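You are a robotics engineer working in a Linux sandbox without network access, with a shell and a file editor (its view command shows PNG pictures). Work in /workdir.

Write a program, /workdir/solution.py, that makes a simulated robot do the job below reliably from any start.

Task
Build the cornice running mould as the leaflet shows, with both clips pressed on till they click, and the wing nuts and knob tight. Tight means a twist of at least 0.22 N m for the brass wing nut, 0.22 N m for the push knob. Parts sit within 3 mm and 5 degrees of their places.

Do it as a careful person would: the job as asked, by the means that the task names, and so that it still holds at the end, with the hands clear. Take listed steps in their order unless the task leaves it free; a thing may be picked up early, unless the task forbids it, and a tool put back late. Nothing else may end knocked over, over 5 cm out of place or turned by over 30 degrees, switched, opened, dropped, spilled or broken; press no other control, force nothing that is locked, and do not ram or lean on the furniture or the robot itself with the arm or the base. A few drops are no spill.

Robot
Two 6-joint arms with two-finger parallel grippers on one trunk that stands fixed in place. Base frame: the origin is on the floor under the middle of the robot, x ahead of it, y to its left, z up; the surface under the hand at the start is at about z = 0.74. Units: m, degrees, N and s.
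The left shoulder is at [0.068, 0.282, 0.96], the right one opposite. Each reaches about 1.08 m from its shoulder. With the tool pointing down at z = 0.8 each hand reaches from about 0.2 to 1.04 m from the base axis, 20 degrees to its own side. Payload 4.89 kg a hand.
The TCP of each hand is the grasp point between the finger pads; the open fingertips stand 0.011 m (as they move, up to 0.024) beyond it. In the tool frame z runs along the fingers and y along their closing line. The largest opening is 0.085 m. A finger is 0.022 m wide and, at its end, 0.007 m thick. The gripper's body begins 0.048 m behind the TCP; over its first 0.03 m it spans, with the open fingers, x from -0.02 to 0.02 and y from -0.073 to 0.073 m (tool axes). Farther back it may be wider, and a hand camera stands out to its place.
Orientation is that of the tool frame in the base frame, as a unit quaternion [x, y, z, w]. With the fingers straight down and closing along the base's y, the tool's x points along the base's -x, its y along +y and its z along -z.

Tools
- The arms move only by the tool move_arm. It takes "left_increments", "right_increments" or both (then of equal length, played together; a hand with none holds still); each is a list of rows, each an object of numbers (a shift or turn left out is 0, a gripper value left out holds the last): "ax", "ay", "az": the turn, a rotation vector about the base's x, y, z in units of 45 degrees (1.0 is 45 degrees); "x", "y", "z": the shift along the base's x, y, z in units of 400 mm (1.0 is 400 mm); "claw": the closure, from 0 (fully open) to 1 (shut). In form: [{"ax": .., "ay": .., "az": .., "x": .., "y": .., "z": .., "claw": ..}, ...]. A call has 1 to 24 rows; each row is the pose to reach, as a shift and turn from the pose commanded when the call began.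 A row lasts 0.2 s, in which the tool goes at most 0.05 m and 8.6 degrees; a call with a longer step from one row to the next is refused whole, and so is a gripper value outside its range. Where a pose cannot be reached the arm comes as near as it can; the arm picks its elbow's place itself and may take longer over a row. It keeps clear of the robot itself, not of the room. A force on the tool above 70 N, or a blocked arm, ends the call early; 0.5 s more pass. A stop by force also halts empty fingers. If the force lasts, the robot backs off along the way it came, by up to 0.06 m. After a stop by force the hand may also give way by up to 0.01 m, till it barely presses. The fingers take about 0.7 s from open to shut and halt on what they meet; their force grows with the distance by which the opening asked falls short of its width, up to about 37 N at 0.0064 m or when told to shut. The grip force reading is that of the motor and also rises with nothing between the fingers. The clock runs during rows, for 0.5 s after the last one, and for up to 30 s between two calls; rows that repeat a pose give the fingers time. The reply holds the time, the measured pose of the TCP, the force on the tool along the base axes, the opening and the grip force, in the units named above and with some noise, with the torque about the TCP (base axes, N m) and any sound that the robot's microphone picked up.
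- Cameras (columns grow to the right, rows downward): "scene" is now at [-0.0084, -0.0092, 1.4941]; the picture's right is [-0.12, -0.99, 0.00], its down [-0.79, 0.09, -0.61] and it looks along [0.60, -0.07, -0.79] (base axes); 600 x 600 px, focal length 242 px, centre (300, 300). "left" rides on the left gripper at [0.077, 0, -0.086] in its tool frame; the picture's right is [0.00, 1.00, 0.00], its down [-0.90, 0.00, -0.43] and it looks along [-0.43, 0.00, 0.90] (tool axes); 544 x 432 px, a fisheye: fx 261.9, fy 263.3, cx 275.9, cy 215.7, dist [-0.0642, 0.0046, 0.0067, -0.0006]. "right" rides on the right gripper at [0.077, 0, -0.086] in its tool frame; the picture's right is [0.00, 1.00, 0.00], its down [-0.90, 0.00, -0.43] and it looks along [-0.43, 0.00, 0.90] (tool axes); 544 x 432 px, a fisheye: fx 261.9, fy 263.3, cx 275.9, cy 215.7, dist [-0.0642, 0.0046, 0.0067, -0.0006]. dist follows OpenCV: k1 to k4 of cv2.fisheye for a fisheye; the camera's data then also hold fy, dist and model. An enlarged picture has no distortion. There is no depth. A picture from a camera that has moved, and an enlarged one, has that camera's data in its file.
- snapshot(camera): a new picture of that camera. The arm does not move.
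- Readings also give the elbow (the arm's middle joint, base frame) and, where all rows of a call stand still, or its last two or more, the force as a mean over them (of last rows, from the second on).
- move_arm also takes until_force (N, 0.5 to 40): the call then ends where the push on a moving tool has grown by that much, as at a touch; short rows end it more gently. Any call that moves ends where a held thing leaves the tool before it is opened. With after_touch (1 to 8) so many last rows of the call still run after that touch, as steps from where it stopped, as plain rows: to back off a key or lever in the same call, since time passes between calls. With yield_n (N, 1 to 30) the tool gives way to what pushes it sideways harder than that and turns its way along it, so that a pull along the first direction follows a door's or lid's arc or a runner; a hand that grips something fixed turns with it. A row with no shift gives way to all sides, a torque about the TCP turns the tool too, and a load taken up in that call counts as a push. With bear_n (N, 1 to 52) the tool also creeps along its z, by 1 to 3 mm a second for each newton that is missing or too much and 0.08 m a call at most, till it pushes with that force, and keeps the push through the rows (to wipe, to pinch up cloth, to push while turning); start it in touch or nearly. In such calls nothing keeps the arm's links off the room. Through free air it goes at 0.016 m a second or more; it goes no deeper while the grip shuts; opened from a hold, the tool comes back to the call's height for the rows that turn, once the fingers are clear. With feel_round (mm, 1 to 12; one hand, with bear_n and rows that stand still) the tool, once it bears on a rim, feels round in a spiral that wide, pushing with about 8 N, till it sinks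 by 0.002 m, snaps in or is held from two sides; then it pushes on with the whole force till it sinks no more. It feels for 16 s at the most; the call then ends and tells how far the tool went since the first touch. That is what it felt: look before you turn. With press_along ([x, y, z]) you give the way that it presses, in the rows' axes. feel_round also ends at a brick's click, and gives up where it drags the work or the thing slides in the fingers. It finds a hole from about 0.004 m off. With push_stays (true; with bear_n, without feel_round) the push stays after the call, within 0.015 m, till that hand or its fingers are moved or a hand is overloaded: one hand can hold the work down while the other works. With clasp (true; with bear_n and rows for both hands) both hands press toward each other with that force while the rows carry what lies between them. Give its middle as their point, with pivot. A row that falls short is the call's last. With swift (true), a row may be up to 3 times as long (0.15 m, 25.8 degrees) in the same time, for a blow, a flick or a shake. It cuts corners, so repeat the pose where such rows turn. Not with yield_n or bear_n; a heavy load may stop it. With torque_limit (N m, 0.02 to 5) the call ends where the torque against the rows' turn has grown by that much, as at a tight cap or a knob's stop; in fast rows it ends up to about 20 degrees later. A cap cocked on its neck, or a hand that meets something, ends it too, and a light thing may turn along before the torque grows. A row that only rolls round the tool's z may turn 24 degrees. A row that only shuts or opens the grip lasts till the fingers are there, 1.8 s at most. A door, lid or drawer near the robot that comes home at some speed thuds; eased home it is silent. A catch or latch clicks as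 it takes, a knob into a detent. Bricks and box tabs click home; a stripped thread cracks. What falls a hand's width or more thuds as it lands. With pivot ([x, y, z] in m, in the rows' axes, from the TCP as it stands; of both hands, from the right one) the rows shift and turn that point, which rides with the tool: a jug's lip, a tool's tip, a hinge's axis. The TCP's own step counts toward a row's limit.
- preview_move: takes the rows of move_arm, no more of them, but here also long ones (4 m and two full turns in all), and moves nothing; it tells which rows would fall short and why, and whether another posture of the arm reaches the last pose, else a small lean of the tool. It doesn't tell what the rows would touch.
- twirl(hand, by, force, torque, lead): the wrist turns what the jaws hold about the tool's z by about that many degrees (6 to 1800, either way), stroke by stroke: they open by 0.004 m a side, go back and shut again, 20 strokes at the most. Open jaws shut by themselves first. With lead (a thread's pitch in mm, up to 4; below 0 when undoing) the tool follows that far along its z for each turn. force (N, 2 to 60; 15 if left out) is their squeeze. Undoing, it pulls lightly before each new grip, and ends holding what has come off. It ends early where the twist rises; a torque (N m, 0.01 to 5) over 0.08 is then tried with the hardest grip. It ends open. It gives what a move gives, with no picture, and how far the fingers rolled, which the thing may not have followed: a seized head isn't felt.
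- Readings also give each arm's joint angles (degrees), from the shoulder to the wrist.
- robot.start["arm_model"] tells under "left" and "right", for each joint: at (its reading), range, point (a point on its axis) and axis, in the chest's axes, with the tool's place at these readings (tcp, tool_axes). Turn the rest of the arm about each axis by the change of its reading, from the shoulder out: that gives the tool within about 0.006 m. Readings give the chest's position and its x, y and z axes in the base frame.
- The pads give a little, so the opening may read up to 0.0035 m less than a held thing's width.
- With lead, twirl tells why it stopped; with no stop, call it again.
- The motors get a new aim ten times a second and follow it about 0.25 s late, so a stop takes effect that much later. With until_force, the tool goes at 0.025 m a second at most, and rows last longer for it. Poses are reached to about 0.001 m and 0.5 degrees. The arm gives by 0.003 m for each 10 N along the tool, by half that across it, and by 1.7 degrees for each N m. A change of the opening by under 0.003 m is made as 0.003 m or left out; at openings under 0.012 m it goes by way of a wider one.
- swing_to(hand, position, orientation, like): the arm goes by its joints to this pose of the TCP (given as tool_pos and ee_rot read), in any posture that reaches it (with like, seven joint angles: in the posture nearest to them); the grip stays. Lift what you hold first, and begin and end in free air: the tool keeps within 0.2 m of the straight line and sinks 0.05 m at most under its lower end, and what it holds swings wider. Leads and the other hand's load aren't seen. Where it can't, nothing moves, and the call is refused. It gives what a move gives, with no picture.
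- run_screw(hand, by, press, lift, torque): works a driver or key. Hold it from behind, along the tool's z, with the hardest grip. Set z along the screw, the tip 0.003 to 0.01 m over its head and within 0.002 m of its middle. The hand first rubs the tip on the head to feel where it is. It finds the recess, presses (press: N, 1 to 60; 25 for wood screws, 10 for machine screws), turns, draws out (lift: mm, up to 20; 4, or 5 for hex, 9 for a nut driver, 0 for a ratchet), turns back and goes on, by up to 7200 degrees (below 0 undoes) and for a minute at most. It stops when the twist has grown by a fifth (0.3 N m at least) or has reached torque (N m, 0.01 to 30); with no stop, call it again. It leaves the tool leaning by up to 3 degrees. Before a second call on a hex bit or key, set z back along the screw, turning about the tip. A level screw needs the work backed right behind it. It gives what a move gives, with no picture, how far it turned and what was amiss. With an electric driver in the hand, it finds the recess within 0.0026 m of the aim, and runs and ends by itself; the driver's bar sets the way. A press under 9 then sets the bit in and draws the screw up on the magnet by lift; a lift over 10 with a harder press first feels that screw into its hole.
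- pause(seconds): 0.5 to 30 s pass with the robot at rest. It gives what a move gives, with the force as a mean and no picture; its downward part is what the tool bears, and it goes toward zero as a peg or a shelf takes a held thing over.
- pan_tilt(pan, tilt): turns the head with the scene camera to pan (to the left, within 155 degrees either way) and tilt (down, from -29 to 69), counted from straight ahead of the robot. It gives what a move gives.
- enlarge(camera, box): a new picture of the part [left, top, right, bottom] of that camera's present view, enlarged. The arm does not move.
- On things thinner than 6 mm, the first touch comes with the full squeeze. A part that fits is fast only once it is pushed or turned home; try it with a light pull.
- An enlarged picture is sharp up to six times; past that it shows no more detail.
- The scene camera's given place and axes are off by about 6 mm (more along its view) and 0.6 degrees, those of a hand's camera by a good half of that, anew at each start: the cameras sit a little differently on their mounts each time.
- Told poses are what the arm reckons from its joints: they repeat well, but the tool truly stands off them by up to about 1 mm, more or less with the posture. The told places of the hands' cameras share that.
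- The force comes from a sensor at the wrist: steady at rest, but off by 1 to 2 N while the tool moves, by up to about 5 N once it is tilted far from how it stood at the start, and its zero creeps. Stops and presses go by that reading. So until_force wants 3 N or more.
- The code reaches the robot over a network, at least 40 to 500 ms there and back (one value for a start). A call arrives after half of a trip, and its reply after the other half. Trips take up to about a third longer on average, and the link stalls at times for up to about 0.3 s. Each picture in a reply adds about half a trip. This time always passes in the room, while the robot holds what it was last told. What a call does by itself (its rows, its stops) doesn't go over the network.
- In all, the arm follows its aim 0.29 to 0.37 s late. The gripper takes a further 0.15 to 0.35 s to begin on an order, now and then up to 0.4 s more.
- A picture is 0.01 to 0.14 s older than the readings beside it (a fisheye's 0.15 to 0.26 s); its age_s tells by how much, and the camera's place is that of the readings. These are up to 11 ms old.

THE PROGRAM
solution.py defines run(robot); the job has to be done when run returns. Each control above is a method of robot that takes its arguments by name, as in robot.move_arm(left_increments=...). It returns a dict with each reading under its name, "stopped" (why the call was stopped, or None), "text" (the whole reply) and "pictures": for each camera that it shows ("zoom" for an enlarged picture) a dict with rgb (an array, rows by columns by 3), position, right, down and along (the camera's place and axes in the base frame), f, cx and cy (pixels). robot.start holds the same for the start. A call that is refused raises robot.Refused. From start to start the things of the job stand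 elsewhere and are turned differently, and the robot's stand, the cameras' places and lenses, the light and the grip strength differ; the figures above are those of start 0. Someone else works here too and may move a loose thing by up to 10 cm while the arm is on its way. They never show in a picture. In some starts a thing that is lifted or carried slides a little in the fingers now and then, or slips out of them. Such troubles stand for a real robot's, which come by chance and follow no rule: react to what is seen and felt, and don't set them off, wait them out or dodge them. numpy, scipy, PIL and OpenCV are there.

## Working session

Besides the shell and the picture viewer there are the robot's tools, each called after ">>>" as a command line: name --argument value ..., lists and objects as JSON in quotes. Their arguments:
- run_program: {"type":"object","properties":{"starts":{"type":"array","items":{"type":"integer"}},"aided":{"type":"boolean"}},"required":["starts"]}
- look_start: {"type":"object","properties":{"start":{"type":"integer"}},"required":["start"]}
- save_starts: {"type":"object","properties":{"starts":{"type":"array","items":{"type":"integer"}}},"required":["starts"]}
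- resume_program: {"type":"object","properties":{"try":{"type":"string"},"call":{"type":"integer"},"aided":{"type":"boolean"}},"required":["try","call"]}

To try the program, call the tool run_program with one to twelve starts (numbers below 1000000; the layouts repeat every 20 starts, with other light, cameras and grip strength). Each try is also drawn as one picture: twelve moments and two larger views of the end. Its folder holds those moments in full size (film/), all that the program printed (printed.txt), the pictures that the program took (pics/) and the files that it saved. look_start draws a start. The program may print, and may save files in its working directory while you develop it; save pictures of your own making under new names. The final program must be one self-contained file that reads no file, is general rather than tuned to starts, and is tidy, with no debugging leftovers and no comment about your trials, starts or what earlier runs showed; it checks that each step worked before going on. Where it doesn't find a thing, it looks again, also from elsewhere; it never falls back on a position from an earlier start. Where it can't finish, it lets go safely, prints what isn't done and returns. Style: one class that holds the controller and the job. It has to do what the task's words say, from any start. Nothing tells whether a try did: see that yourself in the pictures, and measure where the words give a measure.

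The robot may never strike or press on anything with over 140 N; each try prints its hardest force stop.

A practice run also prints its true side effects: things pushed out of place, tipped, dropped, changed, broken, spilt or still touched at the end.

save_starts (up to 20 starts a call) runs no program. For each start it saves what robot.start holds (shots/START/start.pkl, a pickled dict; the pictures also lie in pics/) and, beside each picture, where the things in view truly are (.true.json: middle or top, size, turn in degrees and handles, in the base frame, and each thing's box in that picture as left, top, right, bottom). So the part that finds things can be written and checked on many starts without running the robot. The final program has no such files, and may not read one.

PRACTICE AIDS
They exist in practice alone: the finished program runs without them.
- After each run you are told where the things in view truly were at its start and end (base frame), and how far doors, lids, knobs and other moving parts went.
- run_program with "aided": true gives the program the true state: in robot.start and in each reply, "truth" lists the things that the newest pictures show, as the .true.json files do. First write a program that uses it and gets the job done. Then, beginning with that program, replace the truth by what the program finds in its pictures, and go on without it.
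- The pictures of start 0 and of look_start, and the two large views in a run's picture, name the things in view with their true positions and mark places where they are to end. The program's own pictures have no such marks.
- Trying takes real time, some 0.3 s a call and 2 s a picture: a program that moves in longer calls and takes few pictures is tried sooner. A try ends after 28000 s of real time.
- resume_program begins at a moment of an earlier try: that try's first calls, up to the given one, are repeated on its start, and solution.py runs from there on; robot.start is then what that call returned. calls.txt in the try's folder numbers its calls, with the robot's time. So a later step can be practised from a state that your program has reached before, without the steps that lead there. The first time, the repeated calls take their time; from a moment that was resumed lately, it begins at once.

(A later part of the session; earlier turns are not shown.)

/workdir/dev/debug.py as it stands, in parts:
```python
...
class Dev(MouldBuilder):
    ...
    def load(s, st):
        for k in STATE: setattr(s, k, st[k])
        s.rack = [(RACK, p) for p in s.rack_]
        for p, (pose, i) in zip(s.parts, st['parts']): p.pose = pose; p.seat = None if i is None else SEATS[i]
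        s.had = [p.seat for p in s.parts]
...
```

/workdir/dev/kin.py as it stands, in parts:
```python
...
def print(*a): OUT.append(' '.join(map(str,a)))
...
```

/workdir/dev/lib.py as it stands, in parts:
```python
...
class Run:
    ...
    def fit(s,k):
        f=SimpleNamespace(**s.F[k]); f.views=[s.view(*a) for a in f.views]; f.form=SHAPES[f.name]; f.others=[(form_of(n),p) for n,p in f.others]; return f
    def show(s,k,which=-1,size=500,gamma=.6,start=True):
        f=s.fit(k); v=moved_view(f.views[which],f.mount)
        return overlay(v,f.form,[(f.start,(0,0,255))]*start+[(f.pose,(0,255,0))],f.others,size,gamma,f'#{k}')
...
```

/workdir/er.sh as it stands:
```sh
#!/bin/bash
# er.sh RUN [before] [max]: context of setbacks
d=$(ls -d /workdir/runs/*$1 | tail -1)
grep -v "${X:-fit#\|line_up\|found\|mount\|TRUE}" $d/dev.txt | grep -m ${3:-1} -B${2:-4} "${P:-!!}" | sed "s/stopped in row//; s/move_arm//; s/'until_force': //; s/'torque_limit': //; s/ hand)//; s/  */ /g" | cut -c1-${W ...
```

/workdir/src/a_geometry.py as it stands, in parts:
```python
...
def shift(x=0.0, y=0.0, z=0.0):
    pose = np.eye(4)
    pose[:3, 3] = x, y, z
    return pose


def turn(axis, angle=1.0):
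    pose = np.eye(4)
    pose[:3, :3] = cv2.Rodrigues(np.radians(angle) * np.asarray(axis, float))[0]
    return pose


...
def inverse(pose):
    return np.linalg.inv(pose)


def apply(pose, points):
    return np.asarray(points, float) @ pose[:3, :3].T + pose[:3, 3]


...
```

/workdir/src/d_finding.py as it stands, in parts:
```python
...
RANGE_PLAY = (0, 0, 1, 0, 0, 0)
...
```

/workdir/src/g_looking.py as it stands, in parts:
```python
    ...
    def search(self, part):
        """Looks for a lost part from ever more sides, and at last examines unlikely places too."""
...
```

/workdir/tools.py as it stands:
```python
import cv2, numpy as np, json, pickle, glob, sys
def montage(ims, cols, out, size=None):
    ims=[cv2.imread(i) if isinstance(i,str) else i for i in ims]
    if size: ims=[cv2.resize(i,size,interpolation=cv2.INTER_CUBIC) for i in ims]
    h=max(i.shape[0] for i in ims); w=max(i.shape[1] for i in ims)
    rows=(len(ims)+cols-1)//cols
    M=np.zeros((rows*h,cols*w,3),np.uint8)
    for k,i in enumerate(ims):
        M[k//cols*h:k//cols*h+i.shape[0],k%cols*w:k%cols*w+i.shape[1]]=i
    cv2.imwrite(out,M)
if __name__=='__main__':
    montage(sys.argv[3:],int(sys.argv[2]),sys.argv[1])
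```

>>> run_program --starts '[64,74,78,61,62,66,68,70,71,73]' --aided true

```text
start 64: the program ran to its end; ended at 1251 s after 728 calls; force stops 0; side effects: none; picture: runs/029_start64/film.png
truly, at the start (base frame, m): mould slipper middle [0.365, 0.053, 0.8], turned -92.0 degrees; cheek block middle [0.249, -0.12, 0.76], turned -90.0 degrees; cheek block middle [0.293, -0.264, 0.76], turned 79.0 degrees; mould stock middle [0.435, 0.26, 0.811], turned -90.0 degrees; zinc cornice profile middle [0.435, 0.32, 0.794], turned -90.0 degrees; packing piece middle [0.37, 0.38, 0.805], turned -90.0 degrees; red pillar middle [0.413, -0.242, 0.772], turned -149.0 degrees; brace middle [0.474, -0.094, 0.745], turned -89.0 degrees; green pillar middle [0.592, 0.037, 0.777], turned 128.0 degrees; brace middle [0.582, -0.094, 0.745], turned -102.0 degrees; saddle clip middle [0.528, 0.109, 0.751], turned 82.0 degrees; saddle clip middle [0.529, 0.036, 0.751], turned -116.0 degrees; brass wing nut middle [0.27, 0.064, 0.75], turned 178.0 degrees; brass wing nut middle [0.233, -0.024, 0.75], turned 116.0 degrees; push knob middle [0.359, -0.192, 0.763], turned 113.0 degrees; running mould leaflet middle [0.745, 0.124, 0.873], turned -89.0 degrees
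truly, at the end (base frame, m): mould slipper middle [0.365, 0.053, 0.8], turned -92.0 degrees; cheek block middle [0.365, 0.074, 0.78], turned -92.0 degrees; cheek block middle [0.364, 0.02, 0.78], turned -92.0 degrees; mould stock middle [0.43, 0.052, 0.799], turned -92.0 degrees; zinc cornice profile middle [0.429, 0.044, 0.782], turned -92.0 degrees; packing piece middle [0.365, 0.04, 0.793], turned -91.0 degrees; red pillar middle [0.369, 0.167, 0.792], turned 179.0 degrees; brace middle [0.421, -0.006, 0.84], turned -137.0 degrees; green pillar middle [0.361, -0.063, 0.797], turned 159.0 degrees; brace middle [0.424, 0.108, 0.83], turned -46.0 degrees; saddle clip middle [0.434, 0.05, 0.822], turned 88.0 degrees; saddle clip middle [0.533, 0.047, 0.822], turned -93.0 degrees; brass wing nut middle [0.369, 0.168, 0.845], turned 123.0 degrees; brass wing nut middle [0.361, -0.062, 0.855], turned -177.0 degrees; push knob middle [0.48, 0.05, 0.868], turned 132.0 degrees; running mould leaflet middle [0.745, 0.124, 0.873], turned -89.0 degrees
The mould is built.
JUDGE ok

start 74: the program ran to its end; ended at 1338 s after 736 calls; force stops 0; side effects: none; picture: runs/029_start74/film.png
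truly, at the start (base frame, m): mould slipper middle [0.355, 0.06, 0.8], turned -90.0 degrees; cheek block middle [0.25, 0.071, 0.76], turned 48.0 degrees; cheek block middle [0.334, -0.267, 0.76], turned 133.0 degrees; mould stock middle [0.435, 0.26, 0.811], turned -90.0 degrees; zinc cornice profile middle [0.435, 0.32, 0.794], turned -90.0 degrees; packing piece middle [0.37, 0.38, 0.805], turned -90.0 degrees; red pillar middle [0.448, -0.016, 0.772], turned 1.0 degrees; brace middle [0.474, -0.151, 0.745], turned -94.0 degrees; green pillar middle [0.431, -0.069, 0.761], turned 122.0 degrees; brace middle [0.552, -0.258, 0.745], turned 77.0 degrees; saddle clip middle [0.439, 0.066, 0.751], turned -128.0 degrees; saddle clip middle [0.606, 0.124, 0.751], turned 90.0 degrees; brass wing nut middle [0.278, -0.153, 0.75], turned 23.0 degrees; brass wing nut middle [0.6, -0.11, 0.75], turned -128.0 degrees; push knob middle [0.589, -0.014, 0.763], turned 159.0 degrees; running mould leaflet middle [0.75, 0.046, 0.873], turned -90.0 degrees
truly, at the end (base frame, m): mould slipper middle [0.355, 0.06, 0.8], turned -90.0 degrees; cheek block middle [0.355, 0.081, 0.78], turned 90.0 degrees; cheek block middle [0.355, 0.028, 0.78], turned 90.0 degrees; mould stock middle [0.419, 0.06, 0.799], turned -90.0 degrees; zinc cornice profile middle [0.419, 0.052, 0.782], turned -90.0 degrees; packing piece middle [0.405, 0.38, 0.807], turned -91.0 degrees; red pillar middle [0.473, -0.295, 0.772], turned -39.0 degrees; brace middle [0.586, -0.407, 0.745], turned -90.0 degrees; green pillar middle [0.545, -0.098, 0.777], turned -128.0 degrees; brace middle [0.552, -0.258, 0.745], turned 77.0 degrees; saddle clip middle [0.558, 0.181, 0.751], turned -180.0 degrees; saddle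 clip middle [0.606, 0.124, 0.751], turned 90.0 degrees; brass wing nut middle [0.278, -0.153, 0.75], turned 23.0 degrees; brass wing nut middle [0.6, -0.11, 0.75], turned -128.0 degrees; push knob middle [0.589, -0.014, 0.763], turned 159.0 degrees; running mould leaflet middle [0.75, 0.046, 0.873], turned -90.0 degrees
Setback: the packing piece slipped out of the fingers.
Setback: the packing piece is nowhere to be seen.
Setback: the packing piece is nowhere to be seen.
Setback: the packing piece is nowhere to be seen.
Setback: the packing piece is nowhere to be seen.
Setback: the packing piece is nowhere to be seen.
Setback: the packing piece is nowhere to be seen.
Setback: the packing piece is nowhere to be seen.
Not done: packing piece, inner clip, outer clip, red pillar, green pillar, red side's brace, green side's brace, red side's wing nut, green side's wing nut, knob
JUDGE packing piece [-333.2   50.    14. ] y-1 t13; inner clip [-122.7  134.   -70.8] y-90 t0

start 78: the program ran to its end; ended at 1265 s after 727 calls; force stops 0; side effects: none; picture: runs/029_start78/film.png
truly, at the start (base frame, m): mould slipper middle [0.369, 0.072, 0.8], turned -87.0 degrees; cheek block middle [0.255, -0.048, 0.76], turned -54.0 degrees; cheek block middle [0.484, -0.348, 0.76], turned -21.0 degrees; mould stock middle [0.435, 0.26, 0.811], turned -90.0 degrees; zinc cornice profile middle [0.435, 0.32, 0.794], turned -90.0 degrees; packing piece middle [0.37, 0.38, 0.805], turned -90.0 degrees; red pillar middle [0.265, -0.316, 0.772], turned 84.0 degrees; brace middle [0.498, -0.078, 0.745], turned -77.0 degrees; green pillar middle [0.454, -0.122, 0.777], turned -128.0 degrees; brace middle [0.574, -0.105, 0.745], turned -94.0 degrees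; saddle clip middle [0.531, 0.052, 0.751], turned 153.0 degrees; saddle clip middle [0.47, 0.123, 0.751], turned 67.0 degrees; brass wing nut middle [0.62, -0.241, 0.75], turned -88.0 degrees; brass wing nut middle [0.326, -0.29, 0.75], turned 54.0 degrees; push knob middle [0.46, 0.057, 0.763], turned 64.0 degrees; running mould leaflet middle [0.753, 0.075, 0.873], turned -87.0 degrees
truly, at the end (base frame, m): mould slipper middle [0.281, -0.045, 0.8], turned -90.0 degrees; cheek block middle [0.281, -0.023, 0.78], turned -90.0 degrees; cheek block middle [0.281, -0.078, 0.78], turned 90.0 degrees; mould stock middle [0.346, -0.045, 0.8], turned -90.0 degrees; zinc cornice profile middle [0.345, -0.053, 0.782], turned -91.0 degrees; packing piece middle [0.281, -0.059, 0.793], turned -90.0 degrees; red pillar middle [0.281, 0.07, 0.792], turned 111.0 degrees; brace middle [0.339, -0.102, 0.84], turned -135.0 degrees; green pillar middle [0.281, -0.16, 0.797], turned -98.0 degrees; brace middle [0.338, 0.013, 0.83], turned -45.0 degrees; saddle clip middle [0.449, -0.047, 0.822], turned 89.0 degrees; saddle clip middle [0.35, -0.046, 0.822], turned 90.0 degrees; brass wing nut middle [0.281, -0.16, 0.855], turned -55.0 degrees; brass wing nut middle [0.281, 0.07, 0.845], turned 126.0 degrees; push knob middle [0.396, -0.045, 0.868], turned 41.0 degrees; running mould leaflet middle [0.753, 0.075, 0.873], turned -87.0 degrees
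The mould is built.
JUDGE ok

start 61: the program ran to its end; ended at 1291 s after 757 calls; force stops 0; side effects: none; picture: runs/029_start61/film.png
truly, at the start (base frame, m): mould slipper middle [0.386, -0.009, 0.8], turned 82.0 degrees; cheek block middle [0.277, 0.063, 0.76], turned -156.0 degrees; cheek block middle [0.266, -0.098, 0.76], turned 145.0 degrees; mould stock middle [0.435, 0.21, 0.811], turned -90.0 degrees; zinc cornice profile middle [0.435, 0.27, 0.794], turned -90.0 degrees; packing piece middle [0.37, 0.33, 0.805], turned -90.0 degrees; red pillar middle [0.516, 0.135, 0.772], turned 74.0 degrees; brace middle [0.543, -0.026, 0.745], turned 80.0 degrees; green pillar middle [0.462, -0.4, 0.777], turned 46.0 degrees; brace middle [0.583, -0.327, 0.745], turned 1.0 degrees; saddle clip middle [0.578, 0.146, 0.751], turned -7.0 degrees; saddle clip middle [0.255, 0.191, 0.751], turned -47.0 degrees; brass wing nut middle [0.388, -0.356, 0.75], turned 61.0 degrees; brass wing nut middle [0.243, -0.29, 0.75], turned -15.0 degrees; push knob middle [0.586, -0.381, 0.763], turned 92.0 degrees; running mould leaflet middle [0.722, 0.034, 0.873], turned -92.0 degrees
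truly, at the end (base frame, m): mould slipper middle [0.37, 0.045, 0.8], turned 180.0 degrees; cheek block middle [0.338, 0.045, 0.78], turned 180.0 degrees; cheek block middle [0.392, 0.045, 0.78], turned -180.0 degrees; mould stock middle [0.371, -0.02, 0.799], turned -180.0 degrees; zinc cornice profile middle [0.364, -0.02, 0.782], turned -180.0 degrees; packing piece middle [0.357, 0.045, 0.793], turned 180.0 degrees; red pillar middle [0.485, 0.044, 0.792], turned 83.0 degrees; brace middle [0.428, -0.012, 0.83], turned 45.0 degrees; green pillar middle [0.255, 0.045, 0.797], turned 98.0 degrees; brace middle [0.314, -0.012, 0.84], turned 135.0 degrees; saddle clip middle [0.37, -0.123, 0.822], turned 0.0 degrees; saddle clip middle [0.37, -0.024, 0.822], turned 0.0 degrees; brass wing nut middle [0.255, 0.045, 0.855], turned 37.0 degrees; brass wing nut middle [0.485, 0.045, 0.845], turned -57.0 degrees; push knob middle [0.372, -0.07, 0.868], turned 106.0 degrees; running mould leaflet middle [0.722, 0.034, 0.873], turned -92.0 degrees
Setback: the slipper has turned in the fingers.
The mould is built.
JUDGE ok

start 62: the program ran to its end; ended at 1299 s after 771 calls; force stops 0; side effects: none; picture: runs/029_start62/film.png
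truly, at the start (base frame, m): mould slipper middle [0.342, 0.085, 0.8], turned 93.0 degrees; cheek block middle [0.282, -0.135, 0.76], turned 32.0 degrees; cheek block middle [0.327, -0.276, 0.76], turned -37.0 degrees; mould stock middle [0.435, 0.26, 0.811], turned -90.0 degrees; zinc cornice profile middle [0.435, 0.32, 0.794], turned -90.0 degrees; packing piece middle [0.37, 0.38, 0.805], turned -90.0 degrees; red pillar middle [0.406, -0.01, 0.763], turned -42.0 degrees; brace middle [0.457, -0.092, 0.745], turned 95.0 degrees; green pillar middle [0.58, -0.185, 0.777], turned -59.0 degrees; brace middle [0.543, -0.058, 0.745], turned -76.0 degrees; saddle clip middle [0.488, 0.099, 0.751], turned -93.0 degrees; saddle clip middle [0.245, 0.182, 0.751], turned 58.0 degrees; brass wing nut middle [0.533, -0.241, 0.75], turned -46.0 degrees; brass wing nut middle [0.249, -0.38, 0.75], turned 69.0 degrees; push knob middle [0.411, -0.272, 0.763], turned 140.0 degrees; running mould leaflet middle [0.728, 0.108, 0.873], turned -80.0 degrees
truly, at the end (base frame, m): mould slipper middle [0.279, -0.044, 0.8], turned -90.0 degrees; cheek block middle [0.278, -0.077, 0.78], turned -90.0 degrees; cheek block middle [0.278, -0.022, 0.78], turned -90.0 degrees; mould stock middle [0.343, -0.043, 0.799], turned -90.0 degrees; zinc cornice profile middle [0.343, -0.051, 0.782], turned -90.0 degrees; packing piece middle [0.279, -0.057, 0.793], turned -90.0 degrees; red pillar middle [0.278, 0.071, 0.792], turned -115.0 degrees; brace middle [0.336, -0.101, 0.84], turned 46.0 degrees; green pillar middle [0.279, -0.16, 0.797], turned -51.0 degrees; brace middle [0.336, 0.014, 0.83], turned -45.0 degrees; saddle clip middle [0.446, -0.044, 0.822], turned -90.0 degrees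; saddle clip middle [0.347, -0.044, 0.822], turned 91.0 degrees; brass wing nut middle [0.278, 0.071, 0.845], turned -52.0 degrees; brass wing nut middle [0.279, -0.159, 0.855], turned -53.0 degrees; push knob middle [0.393, -0.043, 0.868], turned 101.0 degrees; running mould leaflet middle [0.728, 0.108, 0.873], turned -80.0 degrees
The mould is built.
JUDGE ok

start 66: the program ran to its end; ended at 1329 s after 767 calls; force stops 0; side effects: none; picture: runs/029_start66/film.png
truly, at the start (base frame, m): mould slipper middle [0.441, 0.196, 0.8], turned 4.0 degrees; cheek block middle [0.247, -0.227, 0.76], turned 38.0 degrees; cheek block middle [0.538, -0.169, 0.76], turned -12.0 degrees; mould stock middle [0.435, 0.36, 0.811], turned -90.0 degrees; zinc cornice profile middle [0.435, 0.42, 0.794], turned -90.0 degrees; packing piece middle [0.37, 0.48, 0.805], turned -90.0 degrees; red pillar middle [0.315, -0.066, 0.772], turned -102.0 degrees; brace middle [0.486, 0.001, 0.745], turned -98.0 degrees; green pillar middle [0.228, 0.074, 0.777], turned -99.0 degrees; brace middle [0.55, -0.024, 0.745], turned -95.0 degrees; saddle clip middle [0.226, 0.338, 0.751], turned 83.0 degrees; saddle clip middle [0.377, 0.022, 0.751], turned -156.0 degrees; brass wing nut middle [0.311, 0.037, 0.75], turned 122.0 degrees; brass wing nut middle [0.558, -0.253, 0.75], turned 44.0 degrees; push knob middle [0.332, -0.143, 0.763], turned 96.0 degrees; running mould leaflet middle [0.697, 0.132, 0.873], turned -90.0 degrees
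truly, at the end (base frame, m): mould slipper middle [0.415, 0.197, 0.8], turned -166.0 degrees; cheek block middle [0.383, 0.189, 0.78], turned 15.0 degrees; cheek block middle [0.436, 0.203, 0.78], turned 14.0 degrees; mould stock middle [0.432, 0.134, 0.799], turned -166.0 degrees; zinc cornice profile middle [0.424, 0.133, 0.782], turned -166.0 degrees; packing piece middle [0.402, 0.194, 0.793], turned -165.0 degrees; red pillar middle [0.526, 0.226, 0.792], turned -52.0 degrees; brace middle [0.374, 0.127, 0.84], turned -30.0 degrees; green pillar middle [0.304, 0.168, 0.797], turned -81.0 degrees; brace middle [0.485, 0.156, 0.83], turned 59.0 degrees; saddle clip middle [0.431, 0.13, 0.822], turned 14.0 degrees; saddle clip middle [0.455, 0.034, 0.822], turned -166.0 degrees; brass wing nut middle [0.527, 0.226, 0.845], turned -133.0 degrees; brass wing nut middle [0.304, 0.169, 0.855], turned 141.0 degrees; push knob middle [0.444, 0.086, 0.868], turned 84.0 degrees; running mould leaflet middle [0.697, 0.132, 0.873], turned -90.0 degrees
The mould is built.
JUDGE ok

start 68: the program ran to its end; ended at 1313 s after 754 calls; force stops 0; side effects: none; picture: runs/029_start68/film.png
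truly, at the start (base frame, m): mould slipper middle [0.347, 0.024, 0.8], turned -94.0 degrees; cheek block middle [0.265, -0.376, 0.76], turned -79.0 degrees; cheek block middle [0.535, -0.35, 0.76], turned 26.0 degrees; mould stock middle [0.435, 0.21, 0.811], turned -90.0 degrees; zinc cornice profile middle [0.435, 0.27, 0.794], turned -90.0 degrees; packing piece middle [0.37, 0.33, 0.805], turned -90.0 degrees; red pillar middle [0.536, -0.002, 0.772], turned 80.0 degrees; brace middle [0.586, -0.266, 0.745], turned 177.0 degrees; green pillar middle [0.228, -0.061, 0.777], turned -145.0 degrees; brace middle [0.575, -0.109, 0.745], turned -83.0 degrees; saddle clip middle [0.267, 0.087, 0.751], turned -132.0 degrees; saddle clip middle [0.483, 0.0, 0.751], turned 10.0 degrees; brass wing nut middle [0.435, -0.368, 0.75], turned 26.0 degrees; brass wing nut middle [0.341, -0.147, 0.75], turned -5.0 degrees; push knob middle [0.283, -0.227, 0.763], turned -175.0 degrees; running mould leaflet middle [0.738, 0.071, 0.873], turned -97.0 degrees
truly, at the end (base frame, m): mould slipper middle [0.323, -0.044, 0.8], turned -105.0 degrees; cheek block middle [0.329, -0.023, 0.78], turned -105.0 degrees; cheek block middle [0.315, -0.076, 0.78], turned 75.0 degrees; mould stock middle [0.386, -0.061, 0.799], turned -105.0 degrees; zinc cornice profile middle [0.384, -0.069, 0.782], turned -105.0 degrees; packing piece middle [0.319, -0.057, 0.793], turned -105.0 degrees; red pillar middle [0.353, 0.067, 0.792], turned 99.0 degrees; brace middle [0.364, -0.114, 0.84], turned -150.0 degrees; green pillar middle [0.293, -0.156, 0.797], turned -157.0 degrees; brace middle [0.394, -0.004, 0.83], turned -60.0 degrees; saddle clip middle [0.389, -0.063, 0.822], turned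 -106.0 degrees; saddle clip middle [0.485, -0.089, 0.822], turned -105.0 degrees; brass wing nut middle [0.293, -0.155, 0.855], turned 20.0 degrees; brass wing nut middle [0.353, 0.067, 0.845], turned -70.0 degrees; push knob middle [0.434, -0.074, 0.868], turned 147.0 degrees; running mould leaflet middle [0.738, 0.071, 0.873], turned -97.0 degrees
The mould is built.
JUDGE ok

start 70: the program ran to its end; ended at 1397 s after 780 calls; force stops 0; side effects: none; picture: runs/029_start70/film.png
truly, at the start (base frame, m): mould slipper middle [0.366, 0.07, 0.8], turned 76.0 degrees; cheek block middle [0.241, 0.096, 0.76], turned -148.0 degrees; cheek block middle [0.284, -0.163, 0.76], turned -22.0 degrees; mould stock middle [0.435, 0.26, 0.811], turned -90.0 degrees; zinc cornice profile middle [0.435, 0.32, 0.794], turned -90.0 degrees; packing piece middle [0.37, 0.38, 0.805], turned -90.0 degrees; red pillar middle [0.244, -0.08, 0.772], turned -12.0 degrees; brace middle [0.485, -0.115, 0.745], turned -90.0 degrees; green pillar middle [0.48, -0.036, 0.787], turned -102.0 degrees; brace middle [0.577, -0.253, 0.745], turned 110.0 degrees; saddle clip middle [0.56, -0.023, 0.751], turned -13.0 degrees; saddle clip middle [0.619, 0.018, 0.751], turned 158.0 degrees; brass wing nut middle [0.488, -0.283, 0.75], turned 151.0 degrees; brass wing nut middle [0.485, 0.125, 0.75], turned -150.0 degrees; push knob middle [0.423, -0.313, 0.763], turned -12.0 degrees; running mould leaflet middle [0.759, 0.156, 0.873], turned -89.0 degrees
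truly, at the end (base frame, m): mould slipper middle [0.278, 0.048, 0.8], turned -91.0 degrees; cheek block middle [0.277, 0.015, 0.78], turned 89.0 degrees; cheek block middle [0.278, 0.07, 0.78], turned -91.0 degrees; mould stock middle [0.343, 0.047, 0.799], turned -91.0 degrees; zinc cornice profile middle [0.343, 0.039, 0.782], turned -91.0 degrees; packing piece middle [0.278, 0.034, 0.793], turned -91.0 degrees; red pillar middle [0.28, 0.163, 0.792], turned -9.0 degrees; brace middle [0.337, 0.104, 0.83], turned -46.0 degrees; green pillar middle [0.276, -0.067, 0.797], turned -53.0 degrees; brace middle [0.335, -0.011, 0.84], turned -136.0 degrees; saddle clip middle [0.347, 0.046, 0.822], turned 89.0 degrees; saddle clip middle [0.445, 0.044, 0.822], turned 89.0 degrees; brass wing nut middle [0.276, -0.067, 0.855], turned 128.0 degrees; brass wing nut middle [0.281, 0.163, 0.845], turned 179.0 degrees; push knob middle [0.393, 0.046, 0.868], turned -19.0 degrees; running mould leaflet middle [0.759, 0.156, 0.873], turned -89.0 degrees
Setback: the slipper has turned in the fingers.
The mould is built.
JUDGE ok

start 71: the program ran to its end; ended at 1360 s after 855 calls; force stops 0; side effects: none; picture: runs/029_start71/film.png
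truly, at the start (base frame, m): mould slipper middle [0.441, 0.099, 0.8], turned -174.0 degrees; cheek block middle [0.266, -0.345, 0.76], turned -122.0 degrees; cheek block middle [0.263, -0.139, 0.76], turned -175.0 degrees; mould stock middle [0.435, 0.26, 0.811], turned -90.0 degrees; zinc cornice profile middle [0.435, 0.32, 0.794], turned -90.0 degrees; packing piece middle [0.37, 0.38, 0.805], turned -90.0 degrees; red pillar middle [0.435, 0.001, 0.751], turned -94.0 degrees; brace middle [0.574, -0.172, 0.745], turned -79.0 degrees; green pillar middle [0.341, -0.314, 0.777], turned 43.0 degrees; brace middle [0.484, -0.092, 0.745], turned -98.0 degrees; saddle clip middle [0.36, -0.056, 0.751], turned -33.0 degrees; saddle clip middle [0.3, 0.209, 0.751], turned 67.0 degrees; brass wing nut middle [0.337, 0.003, 0.75], turned 72.0 degrees; brass wing nut middle [0.469, -0.218, 0.75], turned -17.0 degrees; push knob middle [0.527, -0.322, 0.763], turned -95.0 degrees; running mould leaflet middle [0.753, 0.156, 0.873], turned -96.0 degrees
truly, at the end (base frame, m): mould slipper middle [0.416, 0.045, 0.8], turned -60.0 degrees; cheek block middle [0.433, 0.017, 0.78], turned -60.0 degrees; cheek block middle [0.405, 0.064, 0.78], turned 120.0 degrees; mould stock middle [0.472, 0.078, 0.799], turned -60.0 degrees; zinc cornice profile middle [0.475, 0.071, 0.782], turned -60.0 degrees; packing piece middle [0.423, 0.034, 0.793], turned -60.0 degrees; red pillar middle [0.357, 0.145, 0.792], turned 173.0 degrees; brace middle [0.495, 0.025, 0.84], turned -105.0 degrees; green pillar middle [0.474, -0.054, 0.797], turned 9.0 degrees; brace middle [0.436, 0.123, 0.83], turned 165.0 degrees; saddle clip middle [0.476, 0.079, 0.822], turned -61.0 degrees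; saddle clip middle [0.562, 0.128, 0.822], turned 119.0 degrees; brass wing nut middle [0.358, 0.144, 0.845], turned 37.0 degrees; brass wing nut middle [0.474, -0.054, 0.855], turned 2.0 degrees; push knob middle [0.515, 0.103, 0.868], turned -78.0 degrees; running mould leaflet middle [0.753, 0.156, 0.873], turned -96.0 degrees
Setback: the green side's brace did not go on.
The mould is built.
JUDGE ok

start 73: the program ran to its end; ended at 1567 s after 822 calls; force stops 0; side effects: none; picture: runs/029_start73/film.png
truly, at the start (base frame, m): mould slipper middle [0.467, 0.16, 0.8], turned -1.0 degrees; cheek block middle [0.407, 0.059, 0.76], turned 132.0 degrees; cheek block middle [0.497, 0.003, 0.76], turned -38.0 degrees; mould stock middle [0.435, 0.31, 0.811], turned -90.0 degrees; zinc cornice profile middle [0.435, 0.37, 0.794], turned -90.0 degrees; packing piece middle [0.37, 0.43, 0.805], turned -90.0 degrees; red pillar middle [0.387, 0.232, 0.772], turned 177.0 degrees; brace middle [0.282, 0.137, 0.745], turned 92.0 degrees; green pillar middle [0.51, 0.07, 0.777], turned -88.0 degrees; brace middle [0.541, -0.209, 0.745], turned 118.0 degrees; saddle clip middle [0.337, 0.022, 0.751], turned 93.0 degrees; saddle clip middle [0.522, 0.24, 0.751], turned -149.0 degrees; brass wing nut middle [0.287, -0.1, 0.75], turned 95.0 degrees; brass wing nut middle [0.357, -0.191, 0.75], turned 70.0 degrees; push knob middle [0.287, -0.28, 0.763], turned 23.0 degrees; running mould leaflet middle [0.749, 0.061, 0.873], turned -93.0 degrees
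truly, at the end (base frame, m): mould slipper middle [0.476, 0.153, 0.8], turned 179.0 degrees; cheek block middle [0.443, 0.153, 0.78], turned 180.0 degrees; cheek block middle [0.498, 0.153, 0.78], turned -1.0 degrees; mould stock middle [0.476, 0.088, 0.799], turned 179.0 degrees; zinc cornice profile middle [0.468, 0.088, 0.782], turned 179.0 degrees; packing piece middle [0.463, 0.153, 0.793], turned 180.0 degrees; red pillar middle [0.591, 0.152, 0.792], turned 170.0 degrees; brace middle [0.534, 0.095, 0.83], turned -136.0 degrees; green pillar middle [0.361, 0.155, 0.797], turned -76.0 degrees; brace middle [0.419, 0.096, 0.84], turned 135.0 degrees; saddle clip middle [0.473, -0.015, 0.822], turned -1.0 degrees; saddle clip middle [0.475, 0.084, 0.822], turned 179.0 degrees; brass wing nut middle [0.591, 0.152, 0.845], turned 39.0 degrees; brass wing nut middle [0.361, 0.154, 0.855], turned 123.0 degrees; push knob middle [0.475, 0.038, 0.868], turned 10.0 degrees; running mould leaflet middle [0.749, 0.061, 0.873], turned -93.0 degrees
Setback: the cheek block slipped out of the fingers.
Setback: the zinc profile slipped out of the fingers.
Setback: the clip slipped out of the fingers.
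The mould is built.
JUDGE ok
```

```bash
cd /workdir && for r in 029_start74 029_start61 029_start70; do W=210 ./er.sh $r 3 1; done; P="zinc profile slipped" W=210 ./er.sh 029_start73 3 1; grep -A12 "zinc profile slipped" runs/029_start73/dev.txt | grep -v "fit#" | cut -c1-150 | head -5;  W=150 ./er.sh 029_start71 8 1
```

```text
[247 427s] plan packing piece (368.9,381.1,12.0 y90.2 l0.0) -> left c1.5 w8 o30 (368.9,381.1,110.3 y0.2 l0.0) (355.4,47.4,120.3 y0.1 l0.0)
[257 442s] take packing piece True o8.0
[258 444s] {} (383.7,355.0,180.7 y0.1 l0.1) F[0.1, -0.2, 0.2] M[0.02, 0.02, 0.0] o0.0 5 (left: the held thing left the tool; the commanded pose is now the measured one 
[258 444s] !! follow the packing piece slipped out of the fingers (383.7,355.0,180.7 y0.1 l0.1) (355.7,29.4,190.3 y0.1 l0.0)
[52 122s] put_down (516.0,-182.0,0.0 y-120.0 l0.0)
[54 122s] plan slipper (386.1,-9.2,0.0 y82.1 l0.0) -> left c2.9 w75 o85 (386.1,-9.2,17.6 y82.1 l0.0) (325.0,15.0,17.6 y-60.0 l0.0)
[65 139s] {20} (389.3,-13.5,42.5 y82.5 l0.2) F[-8.7, 7.7, 47.6] M[0.22, -1.13, -0.05] o40.8 3 (left: touch 
[65 139s] !! feel the slipper has turned in the fingers (389.3,-13.5,42.5 y82.5 l0.2) 
[71 166s] put_down (558.0,84.0,0.0 y-150.0 l0.0)
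[73 166s] plan slipper (365.9,70.4,0.0 y76.1 l0.0) -> left c2.6 w75 o85 (365.9,70.4,17.6 y76.1 l0.0) (280.0,45.0,17.6 y-90.0 l0.0)
[84 185s] {20} (366.6,69.7,39.7 y76.4 l0.0) F[1.3, 1.0, 5.5] M[-0.02, 0.13, -0.04] o55.6 3 (left: touch 
[84 185s] !! feel the slipper has turned in the fingers (366.6,69.7,39.7 y76.4 l0.0) 
[210 383s] plan zinc profile (368.7,370.2,12.0 y-89.8 l0.0) -> left c1.7 w2.4 o24 (430.7,370.3,100.1 y0.2 l0.0) (467.3,89.3,110.1 y-90.1 l0.0)
[220 401s] take zinc profile True o2.4
[221 403s] {} (439.6,357.2,169.7 y-5.7 l0.4) F[-0.1, -0.2, -0.5] M[0.04, 0.0, -0.01] o0.0 4 (left: the held thing left the tool; the commanded pose is now the measured one 
[221 403s] !! follow the zinc profile slipped out of the fingers (439.6,357.2,169.7 y-5.7 l0.4) (463.3,89.1,187.8 y-90.1 l0.0)
[221 403s] !! follow the zinc profile slipped out of the fingers (439.6,357.2,169.7 y-5.7 l0.4) (463.3,89.1,187.8 y-90.1 l0.0)
[223 406s] STEP zinc profile
[452 682s] plan brace (574.3,-173.4,0.0 y100.6 l0.0) -> right c2.4 w24 o46 (574.3,-173.4,25.6 y100.6 l0.0) (494.0,24.0,120.6 y74.9 l0.0)
[463 697s] take brace True o24.0
[476 712s] {6} (496.2,21.9,139.3 y73.5 l0.7) F[0.5, -2.1, 1.9] M[0.39, 0.08, 0.01] o24.0 12 (right: touch 
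[485 719s] {6} (497.0,22.3,142.8 y73.7 l2.4) F[0.3, -1.5, 1.3] M[0.27, 0.06, 0.01] o24.0 9 (right: touch 
[491 725s] {6} (497.2,20.3,146.2 y73.7 l2.7) F[0.3, -2.0, 0.4] M[0.22, 0.07, -0.02] o24.0 7 (right: touch 
[497 732s] {6} (495.5,23.4,140.1 y73.8 l2.5) F[1.2, -1.4, 0.6] M[0.2, 0.14, -0.01] o24.0 12 (right: touch 
[506 740s] {6} (498.0,23.2,136.7 y73.7 l4.9) F[0.6, -1.9, 1.5] M[0.44, 0.01, -0.04] o24.0 14 (right: touch 
[515 747s] {6} (496.4,23.5,144.6 y73.8 l9.6) F[1.7, -1.0, 0.9] M[0.08, 0.22, 0.0] o24.0 8 (right: touch 
[516 748s] !! enter the green side's brace did not go on o24.0
```

```bash
cd /workdir && grep -A9 "plan slipper" runs/029_start61/dev.txt | head -24 | cut -c1-165; sed -n 62,66p runs/029_start61/calls.txt | cut -c1-250; grep -h "take slipper" runs/02[689]_*/dev.txt | awk '{print $5,$6}' | sort | uniq -c; n=$(grep -n "^.463 697s" runs/029_start71/dev.txt | cut -d: -f1); sed -n "$n,+24p" runs/029_start71/dev.txt | grep -v confirm | cut -c1-140
```

```text
[54 122s]  plan slipper (386.1,-9.2,0.0 y82.1 l0.0) -> left c2.9 w75 o85 (386.1,-9.2,17.6 y82.1 l0.0) (325.0,15.0,17.6 y-60.0 l0.0)
[61 129s]    fit#12 measured slipper s0.84/0.83 n1888 d[ 1.3 -3.2 -0. ] r[ 0.1 -0.2  0.3]
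[61 129s]    fit#13 measured slipper s0.85/0.83 n1886 d[ 0. -0.  0.] r[0. 0. 0.]
[61 129s]    fit#14 measured slipper s0.85/0.83 n1885 d[0.1 0.1 0. ] r[-0.  0. -0.]
[61 129s]    fit#15 confirm cheek block s0.92/0.92 n279 d[-1.6 -0.4  0. ] r[0.  0.  0.1]
[61 129s]    fit#16 confirm cheek block s0.88/0.68 n186 d[-0.2 -0.8  0. ] r[ 0.  0. -0.]
[61 129s]    fit#17 confirm red pillar s0.92/0.92 n21 d[-0.9 -0.5  0. ] r[0. 0. 0.]
[65 139s]   move_arm {'until_force': 20} (389.3,-13.5,42.5 y82.5 l0.2) F[-8.7, 7.7, 47.6] M[0.22, -1.13, -0.05] o40.8 stopped in row 3 (left hand): touch 
[65 139s] !! feel the slipper has turned in the fingers (389.3,-13.5,42.5 y82.5 l0.2) 
[66 140s]   move_arm {} (388.4,-13.4,44.1 y82.5 l0.2) F[0.2, -0.1, 1.2] M[0.01, -0.01, 0.02] o0.0 stopped in row 1 (left hand): the held thing left the tool; the com
--
[72 148s]  plan slipper (385.7,-12.1,0.0 y82.4 l0.0) -> left c2.1 w75 o85 (385.7,-12.1,17.6 y-97.6 l0.0) (370.0,45.0,17.6 y0.0 l0.0)
[78 155s]    fit#18 measured slipper s0.83/0.81 n1863 d[ 0.4 -0.1  0.4] r[-0.2 -0.2 -0. ]
[78 155s]    fit#19 measured slipper s0.83/0.81 n1863 d[-0. -0.  0.] r[ 0. -0.  0.]
[78 155s]    fit#20 measured slipper s0.83/0.81 n1873 d[ 0.1 -0.3  0. ] r[0. 0. 0.]
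[78 155s]    fit#21 confirm cheek block s0.88/0.88 n162 d[ 0.3 -0.3  0. ] r[0.  0.  0.9]
[78 155s]    fit#22 confirm cheek block s0.83/0.83 n32 d[ 0.4 -0.9  0. ] r[ 0.   0.  -0.2]
[78 155s]    fit#23 confirm red pillar s0.91/0.90 n129 d[0.2 0.2 0. ] r[0.  0.  0.3]
[82 164s]  take slipper True o74.9
[84 168s]    fit#24 watch_hold slipper s0.64/0.64 n192 d[ 0.1 -0.6  0. ] r[-0.  -0.1 -0. ]
[84 168s]    fit#25 watch_hold slipper s0.67/0.67 n192 d[-0.  -0.1  0. ] r[-0.  -0.   0.1]
62 131.1 s move_arm
63 134.7 s move_arm
64 136.9 s move_arm
65 138.8 s move_arm
66 139.6 s move_arm
      6 True o74.7
      8 True o74.8
      3 True o74.9
      3 True o75.1
      5 True o75.2
[463 697s]  take brace True o24.0
[467 701s]    fit#200 watch_mould stock s0.80/0.79 n96 d[6.5 0.  0. ] r[ 0.   0.  -0.2]
[467 701s]    fit#201 watch_hold brace s0.90/0.89 n194 d[-0.3  0.   0. ] r[-0.  -0.   0.1]
[467 701s]    fit#202 watch_hold brace s0.90/0.89 n194 d[-0.   0.   0.1] r[-0.   0.1  0. ]
[470 703s]    fit#204 watch_mould stock s0.84/0.83 n102 d[0.3 0.1 0. ] r[ 0.   0.  -0.2]
[470 703s]    fit#205 watch_hold brace s0.89/0.88 n198 d[0.3 0.  0. ] r[-0.  -0.   0.1]
[470 703s]    fit#206 watch_hold brace s0.89/0.88 n198 d[ 0.  -0.   0.4] r[-0.   0.2  0. ]
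[471 705s]  line_up (51,) err [ 0.7 -0.5 -0.3]
[474 707s]    fit#208 watch_mould stock s0.84/0.83 n84 d[-1.4 -0.   0. ] r[0.  0.  0.2]
[474 707s]    fit#209 watch_hold brace s0.85/0.84 n194 d[-0.1  0.1  0. ] r[-0.  -0.   0.1]
[474 707s]    fit#210 watch_hold brace s0.85/0.85 n194 d[0. 0. 0.] r[ 0. -0. -0.]
[475 708s]  line_up (30, 0, 0) err [ 0.3  0.4 -0.4]
[476 712s]   move_arm {'until_force': 6} (496.2,21.9,139.3 y73.5 l0.7) F[0.5, -2.1, 1.9] M[0.39, 0.08, 0.01] o24.0 stopped in row 12 (right 
[480 714s]    fit#212 watch_mould stock s0.89/0.88 n94 d[-0.2 -0.   0. ] r[0.  0.  0.1]
[480 714s]    fit#213 watch_hold brace s0.75/0.68 n194 d[-0.3 -0.   0. ] r[ 0.  -0.1  0.1]
[480 714s]    fit#214 watch_hold brace s0.85/0.84 n192 d[ 0.  -0.  -0.4] r[-0.  -0.6  0. ]
[483 715s]    fit#216 watch_mould stock s0.79/0.78 n98 d[ 0.5 -0.   0. ] r[0. 0. 0.]
[483 715s]    fit#217 watch_hold brace s0.85/0.84 n194 d[0.2 0.1 0. ] r[-0. -0.  0.]
[483 715s]    fit#218 watch_hold brace s0.86/0.85 n190 d[ 0.   0.  -0.1] r[-0.  -0.1 -0. ]
[484 717s]  line_up (30, 0, 0) err [ 0.2  0.5 -0.2]
```

```bash
cd /workdir && cat > dev/t28.py <<'E'
exec(open('/workdir/dev/lib.py').read())
cv2.setNumThreads(1)
import re
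rows=[]
for d in sorted(glob.glob('/workdir/runs/02[89]_*'))[int(sys.argv[1])::2]:
    R=Run(d.split('/')[-1]); step=''; 
    for l in open(d+'/dev.txt'):
        if 'STEP' in l: step=l.split('STEP ')[1].strip()
        m=re.search(r'fit#(\d+) watch_mould stock',l)
        if m and step not in ('stock','zinc profile','packing piece'):
            k=int(m[1]); f=R.fit(k); S=R.F[k-1]['pose']; assert R.F[k-1]['name']=='slipper'
            rel=inverse(S)@f.pose; old=(rel[0,3],apply(rel,115*Y)[0])
            seat=S@shift(.4); res=[]
            for yaw in (-1.2,0,1.2):
                r=fit(f.views,f.form,seat@turn(Z,yaw),(.3,.3,0,0,0,1),f.others,1,seat,RANGE_PLAY); rel=inverse(S)@r.pose
                res.append((r.support,rel[0,3],apply(rel,115*Y)[0]))
            rows.append((d[-2:],step,k,*old,*max(res)))
pickle.dump(rows,open(f'/workdir/tmp/st{sys.argv[1]}.pkl','wb'))
E
(python3 dev/t28.py 0 &); python3 dev/t28.py 1; sleep 15; python3 - <<'E'
import pickle,numpy as np
np.set_printoptions(precision=1,suppress=True)
rows=pickle.load(open('/workdir/tmp/st0.pkl','rb'))+pickle.load(open('/workdir/tmp/st1.pkl','rb'))
A=np.array([r[3:] for r in rows]); print(len(A)); print(np.percentile(A,[0,1,5,50,95,99,100],axis=0).T)
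d=abs(A[:,1]-A[:,4]); print(np.percentile(d,[50,90,95,99]))
for r in [r for r,x in zip(rows,d) if x>1.6][:25]: print(r[:3],np.array(r[3:]))
E
```

```text
551
[[-2.5 -1.5 -1.3 -0.3  1.   6.4 11.5]
 [-3.6 -3.3 -2.3 -0.6  1.2  6.4  8.9]
 [ 0.   0.   0.5  0.8  0.9  0.9  1. ]
 [-0.3 -0.1  0.   0.3  0.4  0.6  1.3]
 [-3.2 -2.8 -2.  -0.2  2.6  3.2  3.6]]
[0.3 2.6 4.5 6.5]
('44', "red side's wing nut", 243) [0.1 0.5 0.7 0.4 2.3]
('60', "green side's wing nut", 249) [-1.6 -3.3  0.6  0.4  0.4]
('65', "red side's brace", 187) [-0.8 -0.9  0.8  0.1  1.4]
('65', "green side's wing nut", 243) [-1.3 -1.2  0.7  0.4  1.7]
('69', 'green pillar', 165) [-0.8 -3.3  0.8  0.4  0.8]
('61', "red side's brace", 171) [-1.2 -2.2  0.7  0.1  1. ]
('61', "red side's brace", 175) [-1.4 -2.3  0.6  0.2  2.6]
('61', "green side's wing nut", 245) [-1.  -2.5  0.8  0.3  0.6]
('64', 'green pillar', 157) [-0.7 -2.3  0.8  0.3 -0.5]
('64', 'green pillar', 161) [-0.8 -2.6  0.8  0.4  0.6]
('68', 'green pillar', 187) [ 1.4  0.2  0.3  0.4 -2. ]
('68', "green side's wing nut", 253) [ 1.  -2.7  0.9  0.4  2.7]
('71', 'red pillar', 147) [-0.3 -0.6  0.8  0.3  1. ]
('71', "red side's brace", 183) [-1.  -0.8  0.7  0.1  2.2]
('71', "green side's brace", 200) [ 6.6  7.   0.6  0.2 -0.3]
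('71', "green side's brace", 204) [6.7 7.5 0.6 0.2 0.1]
('71', "green side's brace", 208) [5.5 5.9 0.6 0.2 0.5]
('71', "green side's brace", 212) [5.5 5.6 0.6 0.2 0.1]
('71', "green side's brace", 216) [ 6.   6.1  0.7  0.2 -0. ]
('71', "green side's brace", 220) [6.  6.2 0.7 0.2 0.3]
('71', "green side's brace", 224) [ 6.2  6.5  0.7  0.2 -0.2]
('71', "green side's brace", 228) [ 6.1  6.2  0.6  0.2 -0.1]
('71', "green side's brace", 232) [5.9 5.9 0.6 0.2 1.1]
('71', "green side's brace", 236) [6.4 5.8 0.8 0.2 0.3]
('71', "green side's brace", 240) [6.8 5.4 0.7 0.3 1.4]
```

```bash
cd /workdir && grep "fit#\(18[6-9]\|19[0-9]\|203\|207\) " runs/029_start71/dev.txt | grep "slipper\|stock" | cut -c1-130; python3 - <<'E'
exec(open('/workdir/dev/lib.py').read())
R=Run('029_start71'); cv2.imwrite('/workdir/tmp/a.png',np.hstack([R.show(199,0,450),R.show(199,1,450),R.show(200,0,450)]))
rows=pickle.load(open('/workdir/tmp/st0.pkl','rb'))+pickle.load(open('/workdir/tmp/st1.pkl','rb'))
for r in rows:
    if abs(r[3])>2 and r[0]!='71': print(r[:3],np.array(r[3:]))
E
```

```text
[445 672s]    fit#190 confirm slipper s0.86/0.86 n193 d[-0.2  0.4  0. ] r[ 0.  0. -0.]
[445 672s]    fit#191 watch_mould stock s0.77/0.77 n163 d[ 0.5 -0.2  0. ] r[0. 0. 0.]
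[447 674s]    fit#193 confirm slipper s0.86/0.86 n173 d[-0.3  0.6  0. ] r[ 0.  0. -0.]
[447 674s]    fit#194 watch_mould stock s0.79/0.79 n87 d[-0.4 -0.   0. ] r[ 0.   0.  -0.1]
[467 701s]    fit#199 confirm slipper s0.89/0.88 n310 d[ 0.9 -0.3  0. ] r[0. 0. 0.]
[470 703s]    fit#203 confirm slipper s0.88/0.87 n296 d[-0.3 -0.2  0. ] r[0. 0. 0.]
[474 707s]    fit#207 confirm slipper s0.87/0.86 n304 d[0.1 0.2 0. ] r[0. 0. 0.]
('78', 'green pillar', 178) [-2.53 -3.46  0.    0.4   2.81]
```

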